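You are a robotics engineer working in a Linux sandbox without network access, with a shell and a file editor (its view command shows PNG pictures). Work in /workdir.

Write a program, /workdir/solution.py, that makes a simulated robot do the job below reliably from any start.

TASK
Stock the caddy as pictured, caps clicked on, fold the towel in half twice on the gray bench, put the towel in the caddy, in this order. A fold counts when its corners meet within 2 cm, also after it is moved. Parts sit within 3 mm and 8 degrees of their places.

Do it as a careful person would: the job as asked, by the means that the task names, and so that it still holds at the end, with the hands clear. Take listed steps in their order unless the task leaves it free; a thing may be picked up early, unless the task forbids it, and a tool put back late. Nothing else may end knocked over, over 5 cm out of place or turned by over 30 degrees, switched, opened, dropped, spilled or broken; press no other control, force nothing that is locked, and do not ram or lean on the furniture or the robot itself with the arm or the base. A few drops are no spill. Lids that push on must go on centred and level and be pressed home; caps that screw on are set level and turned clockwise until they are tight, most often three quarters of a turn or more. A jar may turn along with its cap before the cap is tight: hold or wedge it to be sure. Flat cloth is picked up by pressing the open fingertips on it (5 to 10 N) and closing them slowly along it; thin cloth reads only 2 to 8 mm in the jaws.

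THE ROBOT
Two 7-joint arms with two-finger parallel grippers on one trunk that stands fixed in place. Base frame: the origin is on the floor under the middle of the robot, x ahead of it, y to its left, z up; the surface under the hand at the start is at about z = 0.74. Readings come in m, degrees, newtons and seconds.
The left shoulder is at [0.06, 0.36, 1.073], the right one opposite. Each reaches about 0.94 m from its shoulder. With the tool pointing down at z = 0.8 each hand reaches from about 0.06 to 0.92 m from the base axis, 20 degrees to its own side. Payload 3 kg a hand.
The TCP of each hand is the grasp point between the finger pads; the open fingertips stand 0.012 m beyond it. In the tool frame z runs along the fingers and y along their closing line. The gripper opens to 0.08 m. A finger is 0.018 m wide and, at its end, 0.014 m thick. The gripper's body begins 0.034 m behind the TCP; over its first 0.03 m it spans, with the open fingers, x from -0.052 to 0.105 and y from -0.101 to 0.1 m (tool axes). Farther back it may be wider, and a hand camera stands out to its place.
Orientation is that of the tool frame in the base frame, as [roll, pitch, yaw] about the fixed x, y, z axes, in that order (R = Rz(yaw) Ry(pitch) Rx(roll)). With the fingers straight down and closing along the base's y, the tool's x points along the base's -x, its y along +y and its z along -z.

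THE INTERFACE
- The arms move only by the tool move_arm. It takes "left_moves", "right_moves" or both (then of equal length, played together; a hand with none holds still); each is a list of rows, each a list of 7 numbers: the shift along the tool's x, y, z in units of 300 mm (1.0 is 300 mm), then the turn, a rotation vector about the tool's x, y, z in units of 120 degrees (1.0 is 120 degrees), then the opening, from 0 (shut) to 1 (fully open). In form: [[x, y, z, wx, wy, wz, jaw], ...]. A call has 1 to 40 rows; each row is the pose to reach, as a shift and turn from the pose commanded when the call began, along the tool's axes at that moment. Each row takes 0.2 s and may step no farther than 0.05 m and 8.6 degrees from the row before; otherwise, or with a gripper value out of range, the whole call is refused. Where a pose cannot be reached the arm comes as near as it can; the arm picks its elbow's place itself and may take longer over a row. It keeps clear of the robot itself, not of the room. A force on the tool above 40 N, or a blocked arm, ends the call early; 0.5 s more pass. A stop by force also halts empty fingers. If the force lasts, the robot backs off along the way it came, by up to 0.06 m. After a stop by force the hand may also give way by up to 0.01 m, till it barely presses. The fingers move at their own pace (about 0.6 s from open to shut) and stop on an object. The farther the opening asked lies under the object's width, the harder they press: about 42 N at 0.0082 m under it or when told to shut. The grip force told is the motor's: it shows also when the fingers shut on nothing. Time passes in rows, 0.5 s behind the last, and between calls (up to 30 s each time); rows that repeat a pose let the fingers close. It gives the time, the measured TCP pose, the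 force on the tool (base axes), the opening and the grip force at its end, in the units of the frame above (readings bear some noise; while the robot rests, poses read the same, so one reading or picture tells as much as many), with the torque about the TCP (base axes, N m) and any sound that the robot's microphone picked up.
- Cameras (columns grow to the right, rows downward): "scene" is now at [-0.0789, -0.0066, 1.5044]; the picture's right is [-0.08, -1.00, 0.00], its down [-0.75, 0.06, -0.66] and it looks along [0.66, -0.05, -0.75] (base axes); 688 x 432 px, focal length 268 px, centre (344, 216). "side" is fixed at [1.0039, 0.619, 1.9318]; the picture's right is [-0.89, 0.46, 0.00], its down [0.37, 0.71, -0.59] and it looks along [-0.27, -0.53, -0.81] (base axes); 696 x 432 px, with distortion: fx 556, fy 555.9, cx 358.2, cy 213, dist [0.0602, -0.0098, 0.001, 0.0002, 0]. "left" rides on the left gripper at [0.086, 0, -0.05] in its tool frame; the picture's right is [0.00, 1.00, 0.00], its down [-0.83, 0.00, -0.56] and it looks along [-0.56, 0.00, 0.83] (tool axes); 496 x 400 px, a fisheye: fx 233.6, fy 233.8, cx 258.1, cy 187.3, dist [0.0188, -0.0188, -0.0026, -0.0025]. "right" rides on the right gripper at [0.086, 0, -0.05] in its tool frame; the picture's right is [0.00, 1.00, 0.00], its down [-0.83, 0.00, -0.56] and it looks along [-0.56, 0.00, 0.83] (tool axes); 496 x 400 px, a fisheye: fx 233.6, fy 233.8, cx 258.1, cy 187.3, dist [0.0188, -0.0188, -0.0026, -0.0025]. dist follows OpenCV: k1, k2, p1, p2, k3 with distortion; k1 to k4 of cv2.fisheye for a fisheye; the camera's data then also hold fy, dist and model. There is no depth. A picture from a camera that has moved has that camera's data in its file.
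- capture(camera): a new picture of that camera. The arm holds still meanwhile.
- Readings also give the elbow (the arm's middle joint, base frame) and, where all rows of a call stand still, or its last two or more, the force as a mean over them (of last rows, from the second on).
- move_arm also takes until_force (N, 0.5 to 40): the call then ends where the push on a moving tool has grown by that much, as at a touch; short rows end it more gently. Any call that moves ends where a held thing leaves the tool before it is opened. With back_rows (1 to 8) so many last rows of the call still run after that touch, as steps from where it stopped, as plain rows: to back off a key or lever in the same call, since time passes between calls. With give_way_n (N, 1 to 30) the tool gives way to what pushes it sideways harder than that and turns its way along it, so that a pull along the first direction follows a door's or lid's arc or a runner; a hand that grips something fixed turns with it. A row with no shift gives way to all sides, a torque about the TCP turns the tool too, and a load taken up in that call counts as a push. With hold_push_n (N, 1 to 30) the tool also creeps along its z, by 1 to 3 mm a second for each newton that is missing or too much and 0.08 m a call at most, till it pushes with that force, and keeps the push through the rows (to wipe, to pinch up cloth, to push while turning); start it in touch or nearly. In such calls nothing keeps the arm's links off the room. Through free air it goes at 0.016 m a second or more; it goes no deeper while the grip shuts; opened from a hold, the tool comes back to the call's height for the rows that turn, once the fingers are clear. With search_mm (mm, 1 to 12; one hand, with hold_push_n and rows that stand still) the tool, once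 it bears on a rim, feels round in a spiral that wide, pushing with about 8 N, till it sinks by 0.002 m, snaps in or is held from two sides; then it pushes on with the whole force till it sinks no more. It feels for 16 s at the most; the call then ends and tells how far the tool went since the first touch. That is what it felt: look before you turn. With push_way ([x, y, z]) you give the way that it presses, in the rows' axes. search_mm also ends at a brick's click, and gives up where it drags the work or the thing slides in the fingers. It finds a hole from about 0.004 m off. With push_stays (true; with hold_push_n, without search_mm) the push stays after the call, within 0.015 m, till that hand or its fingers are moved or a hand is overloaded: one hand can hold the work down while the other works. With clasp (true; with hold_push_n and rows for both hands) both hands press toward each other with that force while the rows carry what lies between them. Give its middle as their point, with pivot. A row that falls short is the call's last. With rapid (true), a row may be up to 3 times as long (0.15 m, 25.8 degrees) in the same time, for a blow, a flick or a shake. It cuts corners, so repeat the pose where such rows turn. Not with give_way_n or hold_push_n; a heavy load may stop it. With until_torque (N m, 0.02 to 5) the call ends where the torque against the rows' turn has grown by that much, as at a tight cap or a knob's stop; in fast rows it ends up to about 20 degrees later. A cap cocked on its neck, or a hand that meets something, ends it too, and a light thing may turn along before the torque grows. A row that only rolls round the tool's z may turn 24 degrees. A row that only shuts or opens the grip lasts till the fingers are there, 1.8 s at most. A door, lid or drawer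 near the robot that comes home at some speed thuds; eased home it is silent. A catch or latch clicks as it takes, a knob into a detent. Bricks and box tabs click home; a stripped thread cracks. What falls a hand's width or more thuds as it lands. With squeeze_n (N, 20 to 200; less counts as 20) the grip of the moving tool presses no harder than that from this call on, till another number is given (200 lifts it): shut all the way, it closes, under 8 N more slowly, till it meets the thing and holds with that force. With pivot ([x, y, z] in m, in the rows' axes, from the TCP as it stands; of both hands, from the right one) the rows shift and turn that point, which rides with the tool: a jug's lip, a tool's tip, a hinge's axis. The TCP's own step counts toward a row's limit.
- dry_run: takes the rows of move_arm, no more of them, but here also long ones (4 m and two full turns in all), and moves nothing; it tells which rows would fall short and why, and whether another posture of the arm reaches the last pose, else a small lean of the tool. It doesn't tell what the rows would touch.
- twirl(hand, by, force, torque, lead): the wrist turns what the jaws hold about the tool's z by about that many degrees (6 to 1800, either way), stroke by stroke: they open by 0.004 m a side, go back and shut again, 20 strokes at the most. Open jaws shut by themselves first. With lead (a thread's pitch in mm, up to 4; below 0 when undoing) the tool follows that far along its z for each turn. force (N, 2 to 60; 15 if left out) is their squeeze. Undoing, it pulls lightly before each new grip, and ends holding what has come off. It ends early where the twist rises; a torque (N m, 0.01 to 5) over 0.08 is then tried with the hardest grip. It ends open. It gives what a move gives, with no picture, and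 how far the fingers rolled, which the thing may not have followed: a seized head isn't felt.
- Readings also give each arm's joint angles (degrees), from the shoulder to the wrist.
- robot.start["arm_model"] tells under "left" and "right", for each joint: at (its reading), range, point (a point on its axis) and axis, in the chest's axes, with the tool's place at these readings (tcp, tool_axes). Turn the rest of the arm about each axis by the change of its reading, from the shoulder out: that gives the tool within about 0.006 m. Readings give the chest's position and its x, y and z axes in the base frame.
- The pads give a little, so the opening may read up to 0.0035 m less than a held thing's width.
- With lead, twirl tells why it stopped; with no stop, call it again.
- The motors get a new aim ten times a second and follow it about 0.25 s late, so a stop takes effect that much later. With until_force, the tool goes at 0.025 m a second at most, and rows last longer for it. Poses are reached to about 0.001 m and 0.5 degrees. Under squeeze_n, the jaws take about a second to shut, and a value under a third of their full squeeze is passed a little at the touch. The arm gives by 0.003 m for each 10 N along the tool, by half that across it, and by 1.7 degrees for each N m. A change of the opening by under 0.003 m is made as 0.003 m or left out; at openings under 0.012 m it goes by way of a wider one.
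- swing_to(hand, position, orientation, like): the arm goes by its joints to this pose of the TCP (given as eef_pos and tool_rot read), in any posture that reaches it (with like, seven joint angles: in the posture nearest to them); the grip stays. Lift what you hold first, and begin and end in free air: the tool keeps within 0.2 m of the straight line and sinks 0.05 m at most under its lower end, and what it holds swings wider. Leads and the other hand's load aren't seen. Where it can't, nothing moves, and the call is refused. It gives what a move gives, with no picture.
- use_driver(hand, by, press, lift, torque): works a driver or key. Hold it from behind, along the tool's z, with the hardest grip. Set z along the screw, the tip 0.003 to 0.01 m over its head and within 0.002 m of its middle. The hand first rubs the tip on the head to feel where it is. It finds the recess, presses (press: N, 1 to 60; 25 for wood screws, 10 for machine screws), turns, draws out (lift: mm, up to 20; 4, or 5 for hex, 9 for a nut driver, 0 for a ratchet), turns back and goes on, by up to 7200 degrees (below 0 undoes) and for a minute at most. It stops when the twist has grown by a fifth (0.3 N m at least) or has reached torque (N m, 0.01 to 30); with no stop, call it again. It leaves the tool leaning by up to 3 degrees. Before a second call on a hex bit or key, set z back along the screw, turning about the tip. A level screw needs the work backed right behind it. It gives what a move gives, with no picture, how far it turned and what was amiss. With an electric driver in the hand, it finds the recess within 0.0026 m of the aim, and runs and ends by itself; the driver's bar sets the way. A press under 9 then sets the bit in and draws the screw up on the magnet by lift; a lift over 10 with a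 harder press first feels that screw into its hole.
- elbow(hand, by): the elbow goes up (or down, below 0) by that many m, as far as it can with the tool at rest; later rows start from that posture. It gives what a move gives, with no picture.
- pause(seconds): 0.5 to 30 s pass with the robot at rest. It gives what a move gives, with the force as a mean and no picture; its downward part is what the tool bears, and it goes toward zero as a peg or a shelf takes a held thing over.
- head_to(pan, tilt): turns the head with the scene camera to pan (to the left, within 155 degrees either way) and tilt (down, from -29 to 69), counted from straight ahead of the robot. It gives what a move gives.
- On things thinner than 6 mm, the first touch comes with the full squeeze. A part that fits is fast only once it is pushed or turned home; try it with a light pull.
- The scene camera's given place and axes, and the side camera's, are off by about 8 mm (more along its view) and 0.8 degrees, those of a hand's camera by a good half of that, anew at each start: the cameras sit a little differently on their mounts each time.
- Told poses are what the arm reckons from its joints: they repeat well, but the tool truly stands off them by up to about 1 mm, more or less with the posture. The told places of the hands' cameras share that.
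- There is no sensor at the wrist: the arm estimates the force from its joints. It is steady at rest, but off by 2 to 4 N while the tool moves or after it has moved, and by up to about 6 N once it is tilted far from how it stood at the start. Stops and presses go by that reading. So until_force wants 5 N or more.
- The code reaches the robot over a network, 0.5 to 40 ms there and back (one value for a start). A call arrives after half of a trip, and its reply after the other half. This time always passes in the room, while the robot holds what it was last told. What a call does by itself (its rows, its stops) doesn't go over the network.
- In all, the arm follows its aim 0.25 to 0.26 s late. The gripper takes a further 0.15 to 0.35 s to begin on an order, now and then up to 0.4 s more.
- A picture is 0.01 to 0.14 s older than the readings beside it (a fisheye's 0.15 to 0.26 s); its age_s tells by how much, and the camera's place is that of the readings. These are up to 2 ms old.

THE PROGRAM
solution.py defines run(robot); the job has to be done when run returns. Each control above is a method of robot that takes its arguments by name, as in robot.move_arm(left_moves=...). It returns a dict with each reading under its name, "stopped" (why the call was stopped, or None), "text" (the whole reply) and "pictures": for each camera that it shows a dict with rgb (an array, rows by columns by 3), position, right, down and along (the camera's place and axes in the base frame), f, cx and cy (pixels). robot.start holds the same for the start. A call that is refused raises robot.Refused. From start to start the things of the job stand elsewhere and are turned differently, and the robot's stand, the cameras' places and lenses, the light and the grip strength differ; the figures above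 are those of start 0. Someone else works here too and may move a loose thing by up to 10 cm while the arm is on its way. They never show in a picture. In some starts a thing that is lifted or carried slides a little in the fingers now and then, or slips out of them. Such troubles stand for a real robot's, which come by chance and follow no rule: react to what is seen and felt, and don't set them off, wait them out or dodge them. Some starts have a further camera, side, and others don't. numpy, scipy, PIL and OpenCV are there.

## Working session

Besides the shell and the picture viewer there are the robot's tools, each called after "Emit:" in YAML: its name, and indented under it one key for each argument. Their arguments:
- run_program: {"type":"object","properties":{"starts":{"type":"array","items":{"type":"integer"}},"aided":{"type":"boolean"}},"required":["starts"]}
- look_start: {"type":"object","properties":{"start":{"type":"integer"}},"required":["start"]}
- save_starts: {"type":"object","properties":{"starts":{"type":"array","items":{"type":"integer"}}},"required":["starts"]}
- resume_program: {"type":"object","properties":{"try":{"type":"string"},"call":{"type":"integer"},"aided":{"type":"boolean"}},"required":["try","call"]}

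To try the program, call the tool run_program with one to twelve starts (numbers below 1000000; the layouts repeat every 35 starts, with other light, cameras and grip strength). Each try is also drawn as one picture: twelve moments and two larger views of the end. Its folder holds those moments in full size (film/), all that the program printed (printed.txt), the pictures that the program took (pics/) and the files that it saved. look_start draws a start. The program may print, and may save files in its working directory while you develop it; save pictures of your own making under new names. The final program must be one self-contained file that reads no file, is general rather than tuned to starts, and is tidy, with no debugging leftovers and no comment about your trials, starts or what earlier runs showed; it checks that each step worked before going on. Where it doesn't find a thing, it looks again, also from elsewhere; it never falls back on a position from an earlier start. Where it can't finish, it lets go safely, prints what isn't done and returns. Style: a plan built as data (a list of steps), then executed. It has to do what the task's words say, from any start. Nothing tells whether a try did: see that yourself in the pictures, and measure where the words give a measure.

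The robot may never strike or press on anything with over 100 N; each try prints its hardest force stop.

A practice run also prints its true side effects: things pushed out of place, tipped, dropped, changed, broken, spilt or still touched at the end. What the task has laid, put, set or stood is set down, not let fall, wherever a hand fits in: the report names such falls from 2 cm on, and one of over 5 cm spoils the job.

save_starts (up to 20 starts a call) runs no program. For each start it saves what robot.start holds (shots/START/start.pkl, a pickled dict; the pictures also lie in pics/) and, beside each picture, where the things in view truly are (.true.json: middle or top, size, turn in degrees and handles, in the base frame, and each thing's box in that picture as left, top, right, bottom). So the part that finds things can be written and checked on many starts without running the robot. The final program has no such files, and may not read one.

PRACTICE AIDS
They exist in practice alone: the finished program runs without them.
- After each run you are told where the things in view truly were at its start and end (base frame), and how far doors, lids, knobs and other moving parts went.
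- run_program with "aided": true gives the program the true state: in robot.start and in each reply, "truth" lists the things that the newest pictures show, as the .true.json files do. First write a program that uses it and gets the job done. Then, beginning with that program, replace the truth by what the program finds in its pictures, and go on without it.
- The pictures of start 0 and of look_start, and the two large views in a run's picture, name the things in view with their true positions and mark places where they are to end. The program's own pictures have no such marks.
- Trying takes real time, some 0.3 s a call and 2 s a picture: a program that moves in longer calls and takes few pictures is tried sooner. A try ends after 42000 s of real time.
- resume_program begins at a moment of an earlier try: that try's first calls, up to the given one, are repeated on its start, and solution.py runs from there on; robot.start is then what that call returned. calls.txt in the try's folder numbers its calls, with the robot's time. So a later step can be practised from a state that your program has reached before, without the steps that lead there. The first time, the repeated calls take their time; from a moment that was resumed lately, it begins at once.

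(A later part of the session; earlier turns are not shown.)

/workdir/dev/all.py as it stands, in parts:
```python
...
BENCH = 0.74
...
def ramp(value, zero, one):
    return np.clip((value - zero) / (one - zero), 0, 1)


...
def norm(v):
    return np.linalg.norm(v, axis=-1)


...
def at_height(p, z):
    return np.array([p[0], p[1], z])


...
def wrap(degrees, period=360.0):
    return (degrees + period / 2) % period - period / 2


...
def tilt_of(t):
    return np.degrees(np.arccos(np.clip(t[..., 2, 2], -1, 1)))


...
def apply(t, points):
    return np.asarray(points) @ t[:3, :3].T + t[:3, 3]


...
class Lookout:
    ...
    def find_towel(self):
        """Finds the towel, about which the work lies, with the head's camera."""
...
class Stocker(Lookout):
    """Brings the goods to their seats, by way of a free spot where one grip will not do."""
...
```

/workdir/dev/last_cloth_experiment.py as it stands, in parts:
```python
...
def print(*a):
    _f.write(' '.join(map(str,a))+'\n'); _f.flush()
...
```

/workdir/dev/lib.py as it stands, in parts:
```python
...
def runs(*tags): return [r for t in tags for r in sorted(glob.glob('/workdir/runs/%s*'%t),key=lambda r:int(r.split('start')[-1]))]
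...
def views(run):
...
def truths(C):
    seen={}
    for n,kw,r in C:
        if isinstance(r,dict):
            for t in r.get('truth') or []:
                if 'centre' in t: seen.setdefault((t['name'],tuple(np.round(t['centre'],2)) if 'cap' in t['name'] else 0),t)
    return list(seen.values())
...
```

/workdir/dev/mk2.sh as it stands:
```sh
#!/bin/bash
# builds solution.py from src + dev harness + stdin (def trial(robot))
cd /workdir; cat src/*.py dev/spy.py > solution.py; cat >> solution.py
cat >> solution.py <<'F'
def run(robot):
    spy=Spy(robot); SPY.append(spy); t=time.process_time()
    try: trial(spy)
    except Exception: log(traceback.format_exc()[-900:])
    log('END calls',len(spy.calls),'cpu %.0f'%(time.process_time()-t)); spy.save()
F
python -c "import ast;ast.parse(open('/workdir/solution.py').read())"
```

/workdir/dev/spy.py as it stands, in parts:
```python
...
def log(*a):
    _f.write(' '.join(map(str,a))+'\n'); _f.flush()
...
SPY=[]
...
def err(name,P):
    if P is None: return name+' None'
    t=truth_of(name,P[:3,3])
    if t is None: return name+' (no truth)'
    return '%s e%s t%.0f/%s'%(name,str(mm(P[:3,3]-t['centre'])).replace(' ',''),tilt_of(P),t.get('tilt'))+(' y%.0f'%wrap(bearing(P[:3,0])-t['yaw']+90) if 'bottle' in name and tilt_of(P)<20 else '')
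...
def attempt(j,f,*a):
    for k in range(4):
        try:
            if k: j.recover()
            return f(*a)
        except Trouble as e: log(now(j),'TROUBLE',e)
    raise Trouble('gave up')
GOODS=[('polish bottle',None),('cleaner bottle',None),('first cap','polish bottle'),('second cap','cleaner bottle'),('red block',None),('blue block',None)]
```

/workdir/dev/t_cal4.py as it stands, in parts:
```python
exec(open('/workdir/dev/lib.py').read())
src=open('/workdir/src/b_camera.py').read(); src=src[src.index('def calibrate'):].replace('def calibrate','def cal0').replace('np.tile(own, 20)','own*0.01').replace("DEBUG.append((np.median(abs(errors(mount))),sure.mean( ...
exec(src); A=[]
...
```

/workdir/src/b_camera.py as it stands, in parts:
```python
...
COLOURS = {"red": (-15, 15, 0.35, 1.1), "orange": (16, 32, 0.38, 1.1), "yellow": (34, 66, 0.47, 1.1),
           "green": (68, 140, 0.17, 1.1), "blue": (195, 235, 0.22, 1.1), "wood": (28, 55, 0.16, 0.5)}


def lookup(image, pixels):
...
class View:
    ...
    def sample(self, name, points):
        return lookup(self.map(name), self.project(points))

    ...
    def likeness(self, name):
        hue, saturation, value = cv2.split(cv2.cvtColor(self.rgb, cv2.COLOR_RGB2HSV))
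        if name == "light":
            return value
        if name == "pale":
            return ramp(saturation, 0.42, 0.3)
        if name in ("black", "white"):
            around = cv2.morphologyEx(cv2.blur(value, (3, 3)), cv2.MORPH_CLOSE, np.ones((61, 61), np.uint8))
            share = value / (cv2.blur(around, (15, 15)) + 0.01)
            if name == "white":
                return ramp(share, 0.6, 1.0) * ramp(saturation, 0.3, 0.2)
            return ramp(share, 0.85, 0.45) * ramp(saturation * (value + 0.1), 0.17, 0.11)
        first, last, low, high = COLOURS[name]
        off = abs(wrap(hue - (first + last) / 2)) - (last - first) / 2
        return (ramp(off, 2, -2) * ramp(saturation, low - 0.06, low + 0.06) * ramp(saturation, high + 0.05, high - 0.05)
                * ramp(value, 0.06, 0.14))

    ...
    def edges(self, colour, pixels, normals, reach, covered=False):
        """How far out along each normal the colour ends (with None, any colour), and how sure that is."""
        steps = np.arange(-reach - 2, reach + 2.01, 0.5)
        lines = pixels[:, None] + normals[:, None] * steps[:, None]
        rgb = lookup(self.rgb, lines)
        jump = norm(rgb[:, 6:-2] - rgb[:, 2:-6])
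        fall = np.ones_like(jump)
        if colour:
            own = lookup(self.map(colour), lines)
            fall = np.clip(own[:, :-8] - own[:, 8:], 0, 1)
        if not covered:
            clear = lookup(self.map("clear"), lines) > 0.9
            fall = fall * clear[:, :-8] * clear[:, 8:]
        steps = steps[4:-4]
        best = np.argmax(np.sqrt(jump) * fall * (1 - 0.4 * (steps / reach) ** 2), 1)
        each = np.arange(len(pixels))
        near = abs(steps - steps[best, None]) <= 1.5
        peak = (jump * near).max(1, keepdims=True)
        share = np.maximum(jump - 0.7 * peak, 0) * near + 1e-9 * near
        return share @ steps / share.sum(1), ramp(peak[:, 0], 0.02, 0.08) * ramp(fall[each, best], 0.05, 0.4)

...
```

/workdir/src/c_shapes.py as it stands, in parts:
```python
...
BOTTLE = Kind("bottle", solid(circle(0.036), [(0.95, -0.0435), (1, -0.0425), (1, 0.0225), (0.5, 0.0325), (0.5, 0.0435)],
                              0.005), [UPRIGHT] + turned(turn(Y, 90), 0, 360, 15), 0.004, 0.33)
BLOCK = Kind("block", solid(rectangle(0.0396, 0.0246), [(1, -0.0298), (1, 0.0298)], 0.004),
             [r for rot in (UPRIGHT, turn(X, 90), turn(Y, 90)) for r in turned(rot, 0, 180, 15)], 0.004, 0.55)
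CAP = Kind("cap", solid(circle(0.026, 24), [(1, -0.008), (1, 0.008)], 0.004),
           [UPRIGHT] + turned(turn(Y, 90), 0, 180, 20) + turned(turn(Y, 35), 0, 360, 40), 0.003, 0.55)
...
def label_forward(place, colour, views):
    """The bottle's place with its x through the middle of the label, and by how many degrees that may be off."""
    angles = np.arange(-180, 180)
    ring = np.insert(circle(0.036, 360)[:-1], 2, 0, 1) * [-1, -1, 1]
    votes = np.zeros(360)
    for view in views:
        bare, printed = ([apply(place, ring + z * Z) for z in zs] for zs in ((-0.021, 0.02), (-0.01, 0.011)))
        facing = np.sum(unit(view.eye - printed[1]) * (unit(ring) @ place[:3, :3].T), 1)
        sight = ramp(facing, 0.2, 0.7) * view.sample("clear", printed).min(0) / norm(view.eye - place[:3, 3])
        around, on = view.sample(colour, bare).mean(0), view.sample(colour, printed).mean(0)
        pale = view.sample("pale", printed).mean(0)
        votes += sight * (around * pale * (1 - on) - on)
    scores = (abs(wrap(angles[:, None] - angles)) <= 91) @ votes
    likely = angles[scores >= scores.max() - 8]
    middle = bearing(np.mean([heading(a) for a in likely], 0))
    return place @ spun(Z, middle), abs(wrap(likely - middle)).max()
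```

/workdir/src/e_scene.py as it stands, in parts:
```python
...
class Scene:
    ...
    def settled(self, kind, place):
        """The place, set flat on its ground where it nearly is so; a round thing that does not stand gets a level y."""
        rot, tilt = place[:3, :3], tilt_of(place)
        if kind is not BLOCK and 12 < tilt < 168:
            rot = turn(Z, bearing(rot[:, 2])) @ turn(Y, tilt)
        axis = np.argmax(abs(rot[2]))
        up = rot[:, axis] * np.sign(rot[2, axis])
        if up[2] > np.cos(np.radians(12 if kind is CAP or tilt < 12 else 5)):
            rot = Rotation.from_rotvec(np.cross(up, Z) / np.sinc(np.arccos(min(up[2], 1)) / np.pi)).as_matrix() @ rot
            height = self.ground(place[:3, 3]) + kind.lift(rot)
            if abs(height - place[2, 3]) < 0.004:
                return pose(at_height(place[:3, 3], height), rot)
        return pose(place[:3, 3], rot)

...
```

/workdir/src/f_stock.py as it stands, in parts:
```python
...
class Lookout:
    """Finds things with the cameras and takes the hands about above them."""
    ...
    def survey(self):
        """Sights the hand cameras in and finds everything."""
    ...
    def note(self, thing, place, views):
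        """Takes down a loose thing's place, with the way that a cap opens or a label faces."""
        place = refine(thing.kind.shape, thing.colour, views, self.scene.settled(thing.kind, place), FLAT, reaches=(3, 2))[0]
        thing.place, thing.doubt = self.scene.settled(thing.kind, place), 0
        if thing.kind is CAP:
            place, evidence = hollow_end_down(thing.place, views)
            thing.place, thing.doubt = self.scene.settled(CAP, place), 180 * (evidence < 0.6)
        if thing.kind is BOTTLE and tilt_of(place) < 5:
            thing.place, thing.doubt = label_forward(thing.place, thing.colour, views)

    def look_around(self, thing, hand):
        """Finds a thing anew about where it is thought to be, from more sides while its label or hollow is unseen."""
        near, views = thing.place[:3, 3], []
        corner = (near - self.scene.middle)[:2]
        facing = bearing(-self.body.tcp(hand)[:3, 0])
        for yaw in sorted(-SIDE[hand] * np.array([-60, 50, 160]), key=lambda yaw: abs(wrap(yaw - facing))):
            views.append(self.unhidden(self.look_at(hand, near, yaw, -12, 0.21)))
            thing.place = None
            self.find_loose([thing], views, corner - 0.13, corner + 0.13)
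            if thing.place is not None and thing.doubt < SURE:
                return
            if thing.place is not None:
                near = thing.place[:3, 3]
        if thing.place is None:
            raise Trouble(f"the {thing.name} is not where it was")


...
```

View /workdir/dev/a.png

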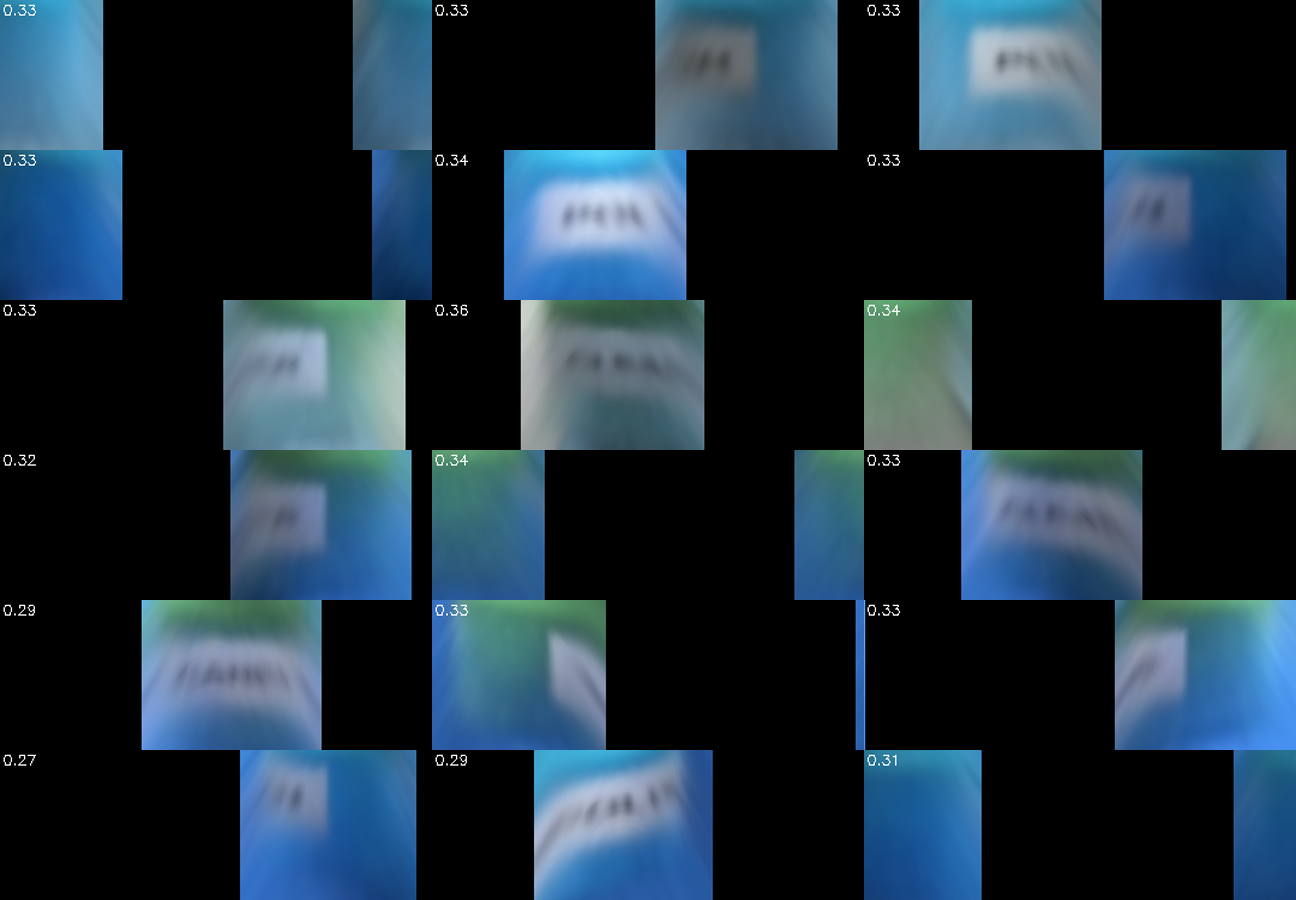

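```bash
cd /workdir; python - <<'E'
p='src/c_shapes.py'; s=open(p).read()
a=s.index("        sight = ramp(facing, 0.2, 0.7)"); b=s.index("    scores = (abs(wrap(angles")
s=s[:a]+'''        sight = ramp(facing, 0.1, 0.5) * view.sample("clear", bare + printed).min(0) / norm(view.eye - place[:3, 3])
        paler = view.sample("pale", printed).mean(0) - view.sample("pale", bare).mean(0)
        shown = view.sample(colour, apply(place, ring * 0.85 + 0.0255 * Z))
        votes += sight * shown * np.clip((paler - 0.14) / 0.08, -1, 1)
'''+s[b:]
s=s.replace("((-0.021, 0.02), (-0.01, 0.011))","((-0.022, 0.02), (-0.01, 0.01))")
open(p,'w').write(s)
p='src/b_camera.py'; s=open(p).read()
s=s.replace("return ramp(saturation, 0.42, 0.3)","return np.log(self.rgb[..., 2] + 0.05)")
s=s.replace('''            fall = np.clip(own[:, :-8] - own[:, 8:], 0, 1)
''','''            fall = np.clip(own[:, :-8] - own[:, 8:], 0.2 * (colour in GLOSSY), 1)
''')
s=s.replace('''"wood": (28, 55, 0.16, 0.5)}
''','''"wood": (28, 55, 0.16, 0.5)}
GLOSSY = ("yellow", "green")
''')
open(p,'w').write(s)
p='src/e_scene.py'; s=open(p).read()
s=s.replace("if kind is not BLOCK and 12 < tilt < 168:","if kind is not BLOCK and snap < tilt < 180 - snap:").replace("        rot, tilt = place[:3, :3], tilt_of(place)\n","        rot, tilt, snap = place[:3, :3], tilt_of(place), 18 if kind is BOTTLE else 12\n").replace("np.radians(12 if kind is CAP or tilt < 12 else 5)","np.radians(snap if kind is CAP or tilt < snap else 5)")
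open(p,'w').write(s)
p='src/f_stock.py'; s=open(p).read()
s=s.replace("near, yaw, -12, 0.21)","near, yaw, -20 if thing.kind is BOTTLE else -5, 0.2)").replace("thing.kind is BOTTLE and tilt_of(place) < 5:","thing.kind is BOTTLE and tilt_of(thing.place) < 5:")
open(p,'w').write(s)
E
python dev/t_bot.py; cat > dev/t_survey.py <<'E'
exec(open('/workdir/dev/lib.py').read())
class R: pass
exec(open('/workdir/dev/spy.py').read().split('TRUE=')[1].split('_refine=')[0].join(['TRUE=','']))
for run in runs(*sys.argv[1:]):
    V,C=views(run); L=[v for v in V if v.hand=='left'][:6]; Rr=[v for v in V if v.hand=='right'][:6]
    r=R(); r.start=C[0][2]; j=Lookout(r); T=truths(C[:33]); s=R(); s.truth=T; SPY[:]=[s]
    j.scene.middle=at_height([t for t in T if t['name']=='towel'][0]['centre'],BENCH); j.tour=lambda t:{'left':L,'right':Rr}; j.survey()
    print(run[-10:],' | '.join(err(t.name,t.place).split(' ',2)[2]+('±%d'%t.doubt if t.doubt else '') for t in j.scene.goods))
E
python dev/t_survey.py 040 042 044
```

```text
044_start2 35 pol 0 0.7 t0 y10±44|0.7 t0 y2±4|0.7 t0 y-6±6|0.5 t0 y3±4|0.5 t0 y-1±4
044_start2 58 pol 0 1.1 t0 y27±45|0.7 t0 y-41±46|1.2 t0 y4±3|0.8 t0 y-7±11|0.8 t0 y3±3
044_start2 67 pol 0 1.6 t0 y4±3|1.0 t0 y28±45|0.7 t0 y-40±46|1.0 t0 y5±3|0.9 t0 y3±4
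044_start2 379 pol 0 0.8 t0 y-14±49|1.2 t0 y-5±3|0.8 t0 y4±5|0.7 t0 y-6±4|0.6 t0 y-2±6
044_start2 388 pol 0 0.7 t0 y5±5|0.9 t0 y-9±43|1.1 t0 y-4±4|0.6 t0 y6±6|0.6 t0 y-1±6
044_start2 445 pol 0 0.6 t0 y-22±43|1.0 t0 y41±45|0.8 t0 y-4±3|0.6 t0 y6±10|0.5 t0 y-3±4
044_start4 55 cle 0 9.0 t0 y-94±47|1.0 t0 y-28±47|0.7 t0 y13±43|0.8 t0 y2±4|0.6 t0 y3±4
044_start4 78 cle 0 0.6 t0 y0±3|0.9 t0 y17±42|1.2 t0 y-25±46|0.5 t0 y2±3|0.7 t0 y2±3
044_start4 88 cle 0 1.0 t0 y-17±45|2.6 t0 y-1±5|1.7 t0 y1±3|2.3 t0 y1±5|1.7 t0 y4±2
044_start4 143 cle 0 0.9 t0 y13±51|2.3 t0 y-0±4|1.1 t0 y1±3|1.9 t0 y0±4|1.3 t0 y2±2
044_start4 152 cle 0 1.4 t0 y1±3|0.9 t0 y-4±45|2.2 t0 y-1±4|1.0 t0 y2±3|1.4 t0 y2±2
044_start4 209 cle 0 1.3 t0 y19±52|2.6 t0 y-1±4|2.0 t0 y2±4|2.2 t0 y0±4|1.8 t0 y2±2
044_start4 219 cle 0 0.6 t0 y1±3|1.0 t0 y33±42|0.9 t0 y-4±45|0.6 t0 y2±3|0.6 t0 y3±3
44_start20 35 pol 0 2.2 t0 y50±55
44_start20 56 cle 0 7.4 t0 y-19±179
44_start20 77 pol 0 1.4 t0 y50±55
44_start20 98 cle 0 7.4 t0 y-6±179
44_start20 178 pol 0 2.4 t0 y2±4|2.7 t0 y-20±50|0.9 t0 y23±46|2.2 t0 y1±4|1.7 t0 y2±5
44_start20 188 pol 0 0.6 t0 y15±44|1.4 t0 y-4±6|1.5 t0 y3±3|0.9 t0 y-7±8|0.9 t0 y-1±5
042_start4 66 cle 0 1.1 t0 y1±7|1.0 t0 y-0±6|1.9 t0 y-20±39|0.9 t0 y1±3|1.2 t0 y2±3
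042_start5 49 pol 0 1.2 t0 y1±45|1.9 t0 y-3±3
40_start79 e[0.9,-0.4,-1.0] t90/89 | e[1.2,-0.5,0.0] t90/90 | e[-0.2,0.4,-0.4] t0/0 | e[0.3,-0.2,0.0] t180/180 | e[0.3,0.7,-0.6] t0/0 | e[0.3,0.3,-0.6] t0/0
40_start94 e[-0.5,-0.2,-1.0] t90/89 | e[-0.5,0.1,0.3] t0/0 y-5±2 | e[-0.5,0.4,0.5] t35/33 | e[-0.1,0.0,0.0] t90/90 | e[-0.1,0.0,-0.4] t0/0 | e[-0.7,0.1,-0.4] t0/0
40_start95 e[1.3,0.5,0.1] t0/0 y-12±8 | e[1.2,0.6,0.1] t0/0 y2±1 | e[1.3,0.9,0.0] t180/180 | e[1.3,0.6,-0.4] t35/34 | e[0.7,1.0,-0.6] t0/0 | e[0.6,0.8,-0.6] t0/0
40_start99 e[-0.5,0.6,0.2] t0/0 y8±2 | e[-1.1,0.9,-1.0] t90/89 | e[-0.7,0.3,-0.3] t0/0 | e[-0.7,1.2,-0.3] t0/0 | e[0.6,0.1,-0.2] t90/90 | e[-0.9,1.0,-0.5] t0/0
0_start102 e[0.6,0.3,0.1] t0/0 y-4±4 | e[0.5,-1.2,0.0] t90/90 | e[-0.2,-0.7,-0.1] t32/33 | e[-0.3,-0.4,-0.1] t41/38 | e[0.3,0.1,-0.2] t90/90 | e[0.2,-0.3,-0.6] t0/0
0_start104 e[-0.6,0.8,0.1] t0/0 y-5±2 | e[-0.7,1.1,-1.0] t90/89 | e[-1.1,1.1,-0.4] t0/0 | e[-0.6,1.3,0.0] t180/180 | e[-1.0,1.2,-0.6] t0/0 | e[-1.1,0.4,-1.7] t90/88
042_start2 e[-0.4,0.6,0.2] t0/0 y-2±5 | e[-0.6,0.5,0.2] t0/0 y3±2 | e[0.2,0.7,0.0] t0/0 | e[-0.3,0.8,0.0] t0/0 | e[-0.6,0.7,-0.5] t0/0 | e[0.1,0.7,-0.5] t0/0
042_start4 e[-0.9,1.8,0.2] t0/0 y6±3 | e[-0.9,2.0,0.2] t0/0 y11±14 | e[-1.4,2.1,0.0] t0/0 | e[-1.4,2.0,0.0] t0/0 | e[-0.9,1.7,-0.5] t0/0 | e[-0.4,2.4,-0.2] t0/0
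042_start5 e[1.1,1.5,0.0] t90/90 | e[1.1,0.8,0.0] t90/90 | e[-0.3,0.6,-0.3] t0/0 | e[0.9,0.5,-0.3] t0/0 | e[0.6,0.2,-0.7] t90/88 | e[1.6,0.6,0.3] t90/90
044_start2 e[-0.3,0.5,0.2] t0/0 y-2±6 | e[-0.5,0.5,0.2] t0/0 y3±1 | e[0.2,0.6,0.0] t0/0 | e[-0.2,0.9,0.0] t0/0 | e[-0.5,0.7,-0.5] t0/0 | e[0.1,0.6,-0.5] t0/0
044_start4 e[-0.8,1.9,0.2] t0/0 y6±3 | e[-1.2,2.1,0.2] t0/0 y11±13 | e[-1.5,2.0,0.0] t0/0 | e[-1.5,2.0,0.0] t0/0 | e[-0.9,1.7,-0.5] t0/0 | e[-0.5,2.4,-0.2] t0/0
44_start20 e[0.7,-1.2,0.3] t0/0 y1±3 | e[-0.7,-1.0,0.3] t0/0 y-0±3 | e[-0.4,-1.5,-0.2] t0/0 | e[0.1,-1.3,-0.2] t0/0 | e[0.6,-1.4,-0.4] t0/0 | e[-0.3,-1.2,-0.4] t0/0
```

```bash
cd /workdir; python - <<'E'
p='src/c_shapes.py'; s=open(p).read()
s=s.replace('''        votes += sight * shown * np.clip((paler - 0.14) / 0.08, -1, 1)
''','''        half = max(0.14, np.max(paler * (sight * shown > 0)) / 2.5)
        votes += sight * shown * np.clip(2 * (paler / half - 1), -1, 1)
''').replace("<= 91) @ votes","<= 90) @ votes")
open(p,'w').write(s)
E
python dev/t_bot.py | awk -F'|' '{print $NF}' | cut -d' ' -f3- | tr '\n' ' '; python dev/t_survey.py 040 042 044 | grep -o "y-\?[0-9]*±[0-9]*" | tr '\n' ' '
dev/mk2.sh <<'E'
def trial(r):
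    j=Stocker(r); j.find_towel(); j.survey()
    for name,on in GOODS: attempt(j,j.stock,name,on)
E
cat > dev/brief.sh <<'E'
#!/bin/bash
# short logs: plans, troubles, big errors
for d in /workdir/runs/$1*; do echo "== $(basename $d)"; python3 - $d/log.txt <<'P'
import sys,re
out=[]
for l in open(sys.argv[1]):
    l=l.rstrip(); s=l.strip()
    if s.startswith(('File','^','~','Traceback')) or 'let go' in l or s.endswith('TOUCH;') and 'heard' not in l: continue
    m=re.search(r'e\[([-\d.]+),([-\d.]+),([-\d.]+)\] t(\d+)/(\d+)',l)
    if 'SURVEY' in l:
        bad=[p for p in l.split('SURVEY')[1].split('|') if 'None' in p or (m:=re.search(r'e\[([-\d.]+),([-\d.]+),([-\d.]+)\] t(\d+)/(\d+)',p)) and (max(abs(float(x)) for x in m.groups()[:3])>3 or 'cap' in p and abs(int(m[4])-int(m[5]))>10)]
        out.append('\n'+l.split(' SURVEY')[0]+' SURVEY '+'|'.join(bad)); continue
    if 'PLAN' in l:
        w=l.split(); out.append('['+w[0]+' '+w[3][:3]+' '+w[5][0]+(' LAST' if 'LAST' in l else ' '+w[8]+' →'+w[11])+']'); continue
    if m and ('pick' in l or 'grip' in l or 'insert' in l or 'around' in l or 'check_seat' in l):
        big=max(abs(float(x)) for x in m.groups()[:3])>2.2 or ('block' not in l and abs(int(m[4])-int(m[5]))>8) or float((re.search(r' q([\d.]+)',l) or [0,1])[1])<.4
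        if not big: continue
    if 'no truth' in l: continue
    if 'heard: snap' in l: out.append('SNAP'); continue
    out.append('\n  '+s[:190].replace('move_arm ','').replace('the right tool went since the first touch','search').replace(' | stopped in row 1 (right hand): it sank and bears again, or is held from two sides',' sank')+'\n')
print(re.sub(r'\n\s*\n','\n',' '.join(out)).strip())
P
done
E
chmod +x dev/brief.sh
```

```text
y-1±3 y3±3 y2±3 y-1±4 y-0±4 y-2±4 y3±4 y2±3 y3±2 y2±2 y2±2 y3±2 y3±3 pol 0 2.2 t0 y50±57 cle 0 7.4 t0 y-19±179 pol 0 1.4 t0 y51±56 cle 0 7.4 t0 y-6±179 y1±5 y-1±4 y2±3 y-2±3 y-4±2 y-19±5 y0±1 y4±2 y-4±4 y-3±2 y-2±5 y1±1 y4±2 y15±21 y-1±6 y1±2 y4±2 y14±21 y1±3 y-1±2 
```

Emit:
run_program:
  starts: [2,20,5,7,6]
  aided: true

```text
start 2: the program ran to its end; ended at 459 s after 271 calls; force stops 0; side effects: none; picture: runs/046_start2/film.png
truly, at the start (base frame, m): polish bottle middle [0.542, 0.203, 0.795], turned 128.0 degrees; cleaner bottle middle [0.465, 0.093, 0.795], turned -19.0 degrees; red buffing block middle [0.437, 0.203, 0.782], turned 6.0 degrees; blue buffing block middle [0.639, 0.206, 0.782], turned -40.0 degrees; black bottle cap middle [0.411, 0.057, 0.748], turned -31.0 degrees; black bottle cap middle [0.638, 0.056, 0.748], turned -152.0 degrees; towel middle [0.567, -0.17, 0.741], its own corners [[0.393, 0.009, 0.741], [0.392, -0.333, 0.741], [0.733, -0.343, 0.741], [0.734, 0.001, 0.741]], 100% lying open; gray bench top [0.747, -0.17, 0.74], turned 90.0 degrees; caddy top [0.581, -0.5, 0.746], turned -90.0 degrees; care goods board middle [0.527, 0.15, 0.746], turned -90.0 degrees; towel tub middle [0.809, 0.333, 0.77], turned -80.0 degrees; caddy middle [0.552, -0.5, 0.752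], turned -90.0 degrees
truly, at the end (base frame, m): polish bottle middle [0.431, -0.413, 0.789], turned -88.0 degrees; cleaner bottle middle [0.431, -0.472, 0.789], turned -87.0 degrees; red buffing block middle [0.43, -0.532, 0.776], turned -89.0 degrees; blue buffing block middle [0.429, -0.589, 0.776], turned 90.0 degrees; black bottle cap middle [0.431, -0.472, 0.83], turned -89.0 degrees; black bottle cap middle [0.431, -0.413, 0.83], turned 147.0 degrees; towel middle [0.567, -0.17, 0.741], its own corners [[0.393, 0.009, 0.741], [0.392, -0.333, 0.741], [0.733, -0.343, 0.741], [0.734, 0.001, 0.741]], 100% lying open; gray bench top [0.747, -0.17, 0.74], turned 90.0 degrees; caddy top [0.582, -0.502, 0.746], turned -90.0 degrees; caddy middle [0.553, -0.502, 0.752], turned -90.0 degrees; folded crew t-shirt middle [0.581, -0.957, 0.769], turned -89.0 degrees; folded crew t-shirt middle [0.588, -0.954, 0.749], turned -91.0 degrees

start 20: the program ran to its end; ended at 368 s after 225 calls; force stops 0; side effects: none; picture: runs/046_start20/film.png
truly, at the start (base frame, m): polish bottle middle [0.572, 0.31, 0.795], turned 170.0 degrees; cleaner bottle middle [0.566, 0.185, 0.795], turned -50.0 degrees; red buffing block middle [0.622, 0.287, 0.782], turned -108.0 degrees; blue buffing block middle [0.505, 0.193, 0.782], turned -127.0 degrees; black bottle cap middle [0.464, 0.264, 0.76], turned -95.0 degrees; black bottle cap middle [0.428, 0.18, 0.76], turned -155.0 degrees; towel middle [0.567, -0.07, 0.741], its own corners [[0.393, 0.109, 0.741], [0.392, -0.233, 0.741], [0.733, -0.243, 0.741], [0.734, 0.101, 0.741]], 100% lying open; gray bench top [0.747, -0.07, 0.74], turned 90.0 degrees; caddy top [0.581, -0.4, 0.746], turned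 -90.0 degrees; care goods board middle [0.523, 0.244, 0.746], turned -94.0 degrees; caddy middle [0.552, -0.4, 0.752], turned -90.0 degrees; towel tub middle [0.816, 0.407, 0.77], turned -100.0 degrees
truly, at the end (base frame, m): polish bottle middle [0.429, -0.312, 0.789], turned -98.0 degrees; cleaner bottle middle [0.43, -0.371, 0.789], turned -89.0 degrees; red buffing block middle [0.428, -0.431, 0.776], turned -90.0 degrees; blue buffing block middle [0.429, -0.488, 0.776], turned -90.0 degrees; black bottle cap middle [0.429, -0.312, 0.83], turned -15.0 degrees; black bottle cap middle [0.43, -0.371, 0.83], turned 12.0 degrees; towel middle [0.567, -0.07, 0.741], its own corners [[0.393, 0.109, 0.741], [0.392, -0.233, 0.741], [0.733, -0.243, 0.741], [0.734, 0.101, 0.741]], 100% lying open; gray bench top [0.747, -0.07, 0.74], turned 90.0 degrees; caddy top [0.581, -0.4, 0.746], turned -90.0 degrees; caddy middle [0.552, -0.4, 0.752], turned -90.0 degrees; folded crew t-shirt middle [0.581, -0.857, 0.769], turned -89.0 degrees; folded crew t-shirt middle [0.588, -0.854, 0.749], turned -91.0 degrees; care goods board middle [0.523, 0.244, 0.746], turned -94.0 degrees

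start 5: the program ran to its end; ended at 459 s after 272 calls; force stops 0; side effects: none; picture: runs/046_start5/film.png
truly, at the start (base frame, m): polish bottle middle [0.563, 0.303, 0.758], turned 2.0 degrees; cleaner bottle middle [0.701, 0.112, 0.758], turned -89.0 degrees; red buffing block middle [0.475, 0.017, 0.753], turned 2.0 degrees; blue buffing block middle [0.668, 0.22, 0.752], turned 91.0 degrees; black bottle cap middle [0.412, 0.159, 0.76], turned 133.0 degrees; black bottle cap middle [0.541, 0.106, 0.76], turned 161.0 degrees; towel middle [0.567, -0.17, 0.741], its own corners [[0.393, 0.009, 0.741], [0.392, -0.333, 0.741], [0.733, -0.343, 0.741], [0.734, 0.001, 0.741]], 100% lying open; gray bench top [0.747, -0.17, 0.74], turned 90.0 degrees; caddy top [0.581, -0.5, 0.746], turned -90.0 degrees; care goods board middle [0.515, 0.148, 0.746], turned -88.0 degrees; caddy middle [0.552, -0.5, 0.752], turned -90.0 degrees; towel tub middle [0.839, 0.292, 0.77], turned -114.0 degrees
truly, at the end (base frame, m): polish bottle middle [0.428, -0.412, 0.789], turned -97.0 degrees; cleaner bottle middle [0.429, -0.47, 0.789], turned -92.0 degrees; red buffing block middle [0.429, -0.531, 0.776], turned 90.0 degrees; blue buffing block middle [0.429, -0.589, 0.776], turned -90.0 degrees; black bottle cap middle [0.428, -0.412, 0.83], turned 90.0 degrees; black bottle cap middle [0.429, -0.47, 0.83], turned 113.0 degrees; towel middle [0.567, -0.169, 0.741], its own corners [[0.394, 0.01, 0.741], [0.392, -0.332, 0.741], [0.732, -0.343, 0.741], [0.735, 0.001, 0.741]], 100% lying open; gray bench top [0.747, -0.17, 0.74], turned 90.0 degrees; caddy top [0.581, -0.5, 0.746], turned -90.0 degrees; caddy middle [0.552, -0.5, 0.752],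 turned -90.0 degrees; folded crew t-shirt middle [0.581, -0.957, 0.769], turned -89.0 degrees; folded crew t-shirt middle [0.588, -0.954, 0.749], turned -91.0 degrees

start 7: the program ran to its end; ended at 424 s after 253 calls; force stops 0; side effects: none; picture: runs/046_start7/film.png
truly, at the start (base frame, m): polish bottle middle [0.765, 0.229, 0.758], turned -84.0 degrees; cleaner bottle middle [0.506, 0.042, 0.759], turned -174.0 degrees; red buffing block middle [0.547, 0.278, 0.782], turned -12.0 degrees; blue buffing block middle [0.693, 0.15, 0.782], turned 30.0 degrees; black bottle cap middle [0.529, 0.202, 0.76], turned 133.0 degrees; black bottle cap middle [0.478, 0.324, 0.748], turned 108.0 degrees; towel middle [0.617, -0.121, 0.741], its own corners [[0.443, 0.059, 0.741], [0.442, -0.283, 0.741], [0.783, -0.293, 0.741], [0.784, 0.05, 0.741]], 100% lying open; gray bench top [0.797, -0.12, 0.74], turned 90.0 degrees; caddy top [0.631, -0.45, 0.746], turned -90.0 degrees; care goods board middle [0.583, 0.205, 0.746], turned -84.0 degrees; caddy middle [0.602, -0.45, 0.752], turned -90.0 degrees
truly, at the end (base frame, m): polish bottle middle [0.477, -0.365, 0.789], turned -89.0 degrees; cleaner bottle middle [0.477, -0.422, 0.79], turned -88.0 degrees; red buffing block middle [0.547, 0.278, 0.782], turned -12.0 degrees; blue buffing block middle [0.693, 0.15, 0.782], turned 30.0 degrees; black bottle cap middle [0.477, -0.365, 0.83], turned 67.0 degrees; black bottle cap middle [0.548, 0.062, 0.748], turned 26.0 degrees; towel middle [0.617, -0.12, 0.741], its own corners [[0.443, 0.059, 0.741], [0.442, -0.283, 0.741], [0.783, -0.293, 0.741], [0.784, 0.051, 0.741]], 100% lying open; gray bench top [0.797, -0.12, 0.74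], turned 90.0 degrees; caddy top [0.629, -0.451, 0.746], turned -90.0 degrees; care goods board middle [0.583, 0.205, 0.746], turned -84.0 degrees; towel tub middle [0.792, 0.415, 0.77], turned -90.0 degrees

start 6: the program ran to its end; ended at 393 s after 232 calls; force stops 0; side effects: none; picture: runs/046_start6/film.png
truly, at the start (base frame, m): polish bottle middle [0.532, 0.162, 0.795], turned 10.0 degrees; cleaner bottle middle [0.602, 0.245, 0.758], turned -10.0 degrees; red buffing block middle [0.353, 0.044, 0.782], turned 90.0 degrees; blue buffing block middle [0.445, 0.093, 0.782], turned 37.0 degrees; black bottle cap middle [0.368, 0.193, 0.753], turned -4.0 degrees; black bottle cap middle [0.366, 0.103, 0.76], turned 134.0 degrees; towel middle [0.517, -0.22, 0.741], its own corners [[0.343, -0.041, 0.741], [0.342, -0.383, 0.741], [0.683, -0.393, 0.741], [0.684, -0.049, 0.741]], 100% lying open; gray bench top [0.697, -0.22, 0.74], turned 90.0 degrees; caddy top [0.531, -0.55, 0.746], turned -90.0 degrees; care goods board middle [0.471, 0.101, 0.746], turned -90.0 degrees; caddy middle [0.502, -0.55, 0.752], turned -90.0 degrees; towel tub middle [0.765, 0.282, 0.77], turned -92.0 degrees
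truly, at the end (base frame, m): polish bottle middle [0.379, -0.462, 0.789], turned -87.0 degrees; cleaner bottle middle [0.38, -0.52, 0.789], turned -88.0 degrees; red buffing block middle [0.379, -0.581, 0.776], turned 90.0 degrees; blue buffing block middle [0.38, -0.639, 0.776], turned 90.0 degrees; black bottle cap middle [0.38, -0.52, 0.83], turned 68.0 degrees; black bottle cap middle [0.379, -0.462, 0.83], turned 45.0 degrees; towel middle [0.517, -0.22, 0.741], its own corners [[0.343, -0.041, 0.741], [0.342, -0.383, 0.741], [0.683, -0.393, 0.741], [0.684, -0.049, 0.741]], 100% lying open; gray bench top [0.697, -0.22, 0.74], turned 90.0 degrees; caddy top [0.531, -0.55, 0.746], turned -90.0 degrees; caddy middle [0.502, -0.55, 0.752], turned -90.0 degrees; folded crew t-shirt middle [0.531, -1.007, 0.769], turned -89.0 degrees; folded crew t-shirt middle [0.538, -1.004, 0.749], turned -91.0 degrees
```

```bash
cd /workdir; dev/brief.sh 046
```

```text
== 046_start2
#31 t34 SURVEY  [#31 pol r LAST] 
  #40 t63 stopped in row 4 (right hand): the held thing left the tool
  #42 t64 TROUBLE the polish bottle is not in the grip
#74 t103 SURVEY  [#74 pol r LAST] [#95 cle r LAST] [#115 fir r LAST] SNAP [#133 sec r LAST] SNAP [#151 red r LAST] 
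  #167 t290 search: [-0.0001, -0.0001, -0.0002]
 [#172 blu l 0>0 →0] [#190 blu r LAST] 
  #199 t346 stopped in row 4 (right hand): the held thing left the tool
  #201 t347 TROUBLE the blue block is not in the grip
#233 t385 SURVEY  [#233 blu r 45>45 →0] 
  #244 grip q0.85 d[2.1,-0.1,-0.6] 4.9° guess e[0.7,-0.3,1.6] t1/180 w 0.0386
 [#251 blu r LAST] 
  #261 grip q0.90 d[-2.1,0.2,12.5] 3.2° guess e[-0.5,0.3,12.4] t0/180 w 0.0236
  #264 grip q0.91 d[-1.9,0.5,3.5] 2.5° guess e[-0.5,0.2,3.8] t0/180 w 0.0235
  END calls 272 cpu 35
== 046_start20
#31 t32 SURVEY  [#31 pol r LAST] [#52 cle r LAST] [#72 fir r LAST] 
  #78 t126 TROUBLE the first cap is not in the grip
#110 t165 SURVEY  [#110 fir r LAST] SNAP [#129 sec l 15>15 →0] [#147 sec r LAST] SNAP [#166 red l 0>0 →0] [#184 red r LAST] [#205 blu r LAST] 
  END calls 226 cpu 27
== 046_start5
#31 t33 SURVEY  [#31 pol l 55>35 →0] 
  #49 t74   around polish bottle e[42.5,-43.4,-23.3] t75/2 ±0
 [#49 pol r 40>35 →0] 
  #53 pick q0.05 d[2.0,1.0,0.0] 1.8° polish bottle e[44.5,-42.4,-23.3] t75/2
 [#56 pol r LAST] 
  #72 t119 search: [-0.0021, 0.0004, -0.0177] sank
 [#77 cle l 20>70 →0] [#98 cle r LAST] [#119 fir r LAST] 
  #125 t214 TROUBLE the first cap is not in the grip
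#157 t254 SURVEY  [#157 fir r LAST] SNAP [#176 sec r LAST] SNAP [#194 red l 55>35 →0] [#212 red r LAST] 
  #229 t383 search: [-0.0005, -0.0003, -0.0166] sank
 [#234 blu r 45>45 →0] 
  #244 grip q0.84 d[-0.1,-0.2,-1.0] 6.2° guess e[-0.4,0.1,-0.6] t0/180 w 0.0382
 [#251 blu r LAST] 
  #261 grip q0.65 d[-1.1,0.0,-0.0] 0.2° guess e[0.3,0.1,0.3] t0/179 w 0.0242
  #264 grip q0.64 d[-0.9,0.1,0.0] 1.2° guess e[0.4,0.8,-0.4] t0/180 w 0.0242
  #267 t451 search: [-0.0002, 0.0002, -0.0166] sank
  END calls 273 cpu 31
== 046_start6
#31 t32 SURVEY  [#31 pol r LAST] [#52 cle l 21>75 →0] 
  #61 t95 left hand out of reach, approached as far as the arm can: row 17 (row 17: joint 1, 2, 5 at its end (1 is at the shoulder); short by 0.02 m and 7.0 degrees)
  #66 grip q0.28 d[4.3,-0.4,0.3] 5.9° guess e[0.1,-1.4,0.3] t0/0 y99 w 0.0339
 [#73 cle r LAST] [#94 fir l 10>10 →0] 
  #112 t186   around first cap e[-3.1,4.9,7.2] t15/0 ±0
 [#112 fir r LAST] 
  #116 pick q0.41 d[3.7,-4.2,-0.1] 1.7° first cap e[0.5,0.7,7.1] t15/0
 [#119 fir r LAST] SNAP [#137 sec l 55>21 →14] [#147 sec l 55>21 →14] 
  #164 t280   around second cap e[-2.9,4.6,7.6] t15/0 ±0
 [#164 sec r LAST] 
  #168 pick q0.50 d[2.7,-2.8,-0.0] 0.4° first cap e[-0.2,1.8,7.5] t15/0
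  #175 grip q0.76 d[-0.6,-0.0,5.9] 4.4° guess e[-0.9,-0.2,7.1] t0/15 w 0.0249
  #178 grip q0.77 d[-0.8,0.0,-0.0] 5.1° guess e[-0.9,0.2,1.7] t0/15 w 0.0249
  #181 t309 search: [-0.0004, 0.0001, -0.008] sank
  #185 grip q0.82 d[-1.3,0.3,0.7] 4.5° guess e[-0.8,-0.4,1.6] t0/13 w 0.0249
  #188 t317 search: [-0.001, 0.0, -0.01] sank
 SNAP [#191 red r LAST] [#211 blu r LAST] 
  #227 t386 search: [0.0003, 0.0, -0.0168] sank
  END calls 233 cpu 24
== 046_start7
#31 t32 SURVEY  [#31 pol l 15>75 →0] [#49 pol r LAST] [#70 cle l 50>40 →0] 
  #88 t148   around cleaner bottle e[32.8,-39.9,-12.9] t112/4 ±0
 [#88 cle r 57>55 →0] 
  #92 pick q0.12 d[-3.4,2.7,0.0] 3.2° cleaner bottle e[29.3,-37.2,-12.9] t112/4
 [#98 cle r LAST] 
  #108 grip q0.72 d[0.4,0.1,-1.3] 5.6° guess e[0.1,2.4,-1.0] t0/3 y7 w 0.0343
  #111 grip q0.63 d[0.8,0.3,-1.1] 5.5° guess e[0.7,2.5,-0.5] t0/3 y1 w 0.0343
  #114 t197 search: [-0.0002, 0.0023, -0.0168] sank
 [#119 fir r LAST] 
  #125 t216 TROUBLE the first cap is not in the grip
#157 t255 SURVEY  [#157 fir r LAST] SNAP [#176 sec l 5>5 →180] 
  #180 pick q0.47 d[-2.4,0.9,-0.0] 4.0° first cap e[-2.4,2.6,-0.0] t180/180
  #187 grip q0.91 d[-4.6,0.2,-1.1] 2.4° guess e[-2.4,3.3,-0.7] t180/180 w 0.0246
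  #194 t324   around second cap e[1.3,-1.8,-4.3] t47/180 ±0
 [#194 sec r 27>20 →0] 
  #198 pick q0.51 d[-2.2,2.9,-0.1] 0.8° first cap e[-0.9,1.1,-4.4] t47/180
  #205 grip q0.64 d[-2.3,0.0,-0.7] 23.0° guess e[1.4,3.3,-2.5] t0/133 w 0.0246
  #212 t355   around second cap e[-1.5,-1.0,5.7] t147/175 ±0
 [#212 sec r 32>25 →90] 
  #213 t363 right hand out of reach, approached as far as the arm can: row 8 (row 8: the arm is stretched; short by 0.005 m and 1.0 degrees)
  #215 pick q0.49 d[1.0,0.7,-0.0] 1.4° first cap e[-0.5,-0.3,5.7] t147/175
  #222 grip q0.55 d[3.2,0.4,-0.9] 1.3° guess e[-3.7,-6.1,3.9] t90/127 w 0.0244
  #229 t383   around second cap e[-5.4,-7.4,16.2] t144/180 ±0
 [#229 sec r 29>25 →90] 
  #232 pick q0.19 d[1.7,2.5,-0.0] 0.8° first cap e[-3.7,-5.0,16.2] t144/180
  #235 t402   around second cap e[-0.9,-2.2,6.3] t148/180 ±0
 [#235 sec r 33>25 →90] 
  #236 t409 right hand out of reach, approached as far as the arm can: row 7 (row 7: the arm is stretched; short by 0.008 m and 3.0 degrees)
  #237 t410 right hand out of reach, approached as far as the arm can: row 2 (row 2: the arm is stretched; short by 0.02 m and 0.0 degrees)
  #238 REFUSED swing_to it found no way there; nothing moved
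  #238 t410 TROUBLE the right hand cannot get there: it found no way there; nothing moved
  #241 t414 right hand out of reach, approached as far as the arm can: row 3 (row 3: joint 4 at its end (1 is at the shoulder); short by 0.012 m and 2.0 degrees)
  #243 REFUSED swing_to it found no way there; nothing moved
  #243 t415 TROUBLE the left hand cannot get there: it found no way there; nothing moved
  #246 t420 right hand out of reach, approached as far as the arm can: row 2 (row 2: joint 4 at its end (1 is at the shoulder); short by 0.015 m and 3.0 degrees)
  #248 REFUSED swing_to it found no way there; nothing moved
  #248 t421 TROUBLE the left hand cannot get there: it found no way there; nothing moved
  #251 t424 right hand out of reach, approached as far as the arm can: row 2 (row 2: joint 4 at its end (1 is at the shoulder); short by 0.015 m and 3.0 degrees)
  #253 REFUSED swing_to it found no way there; nothing moved
  #253 t424 TROUBLE the left hand cannot get there: it found no way there; nothing moved
  try: trial(spy)
  for name,on in GOODS: attempt(j,j.stock,name,on)
  raise Trouble('gave up')
  <run_path>.Trouble: gave up
  END calls 254 cpu 48
```

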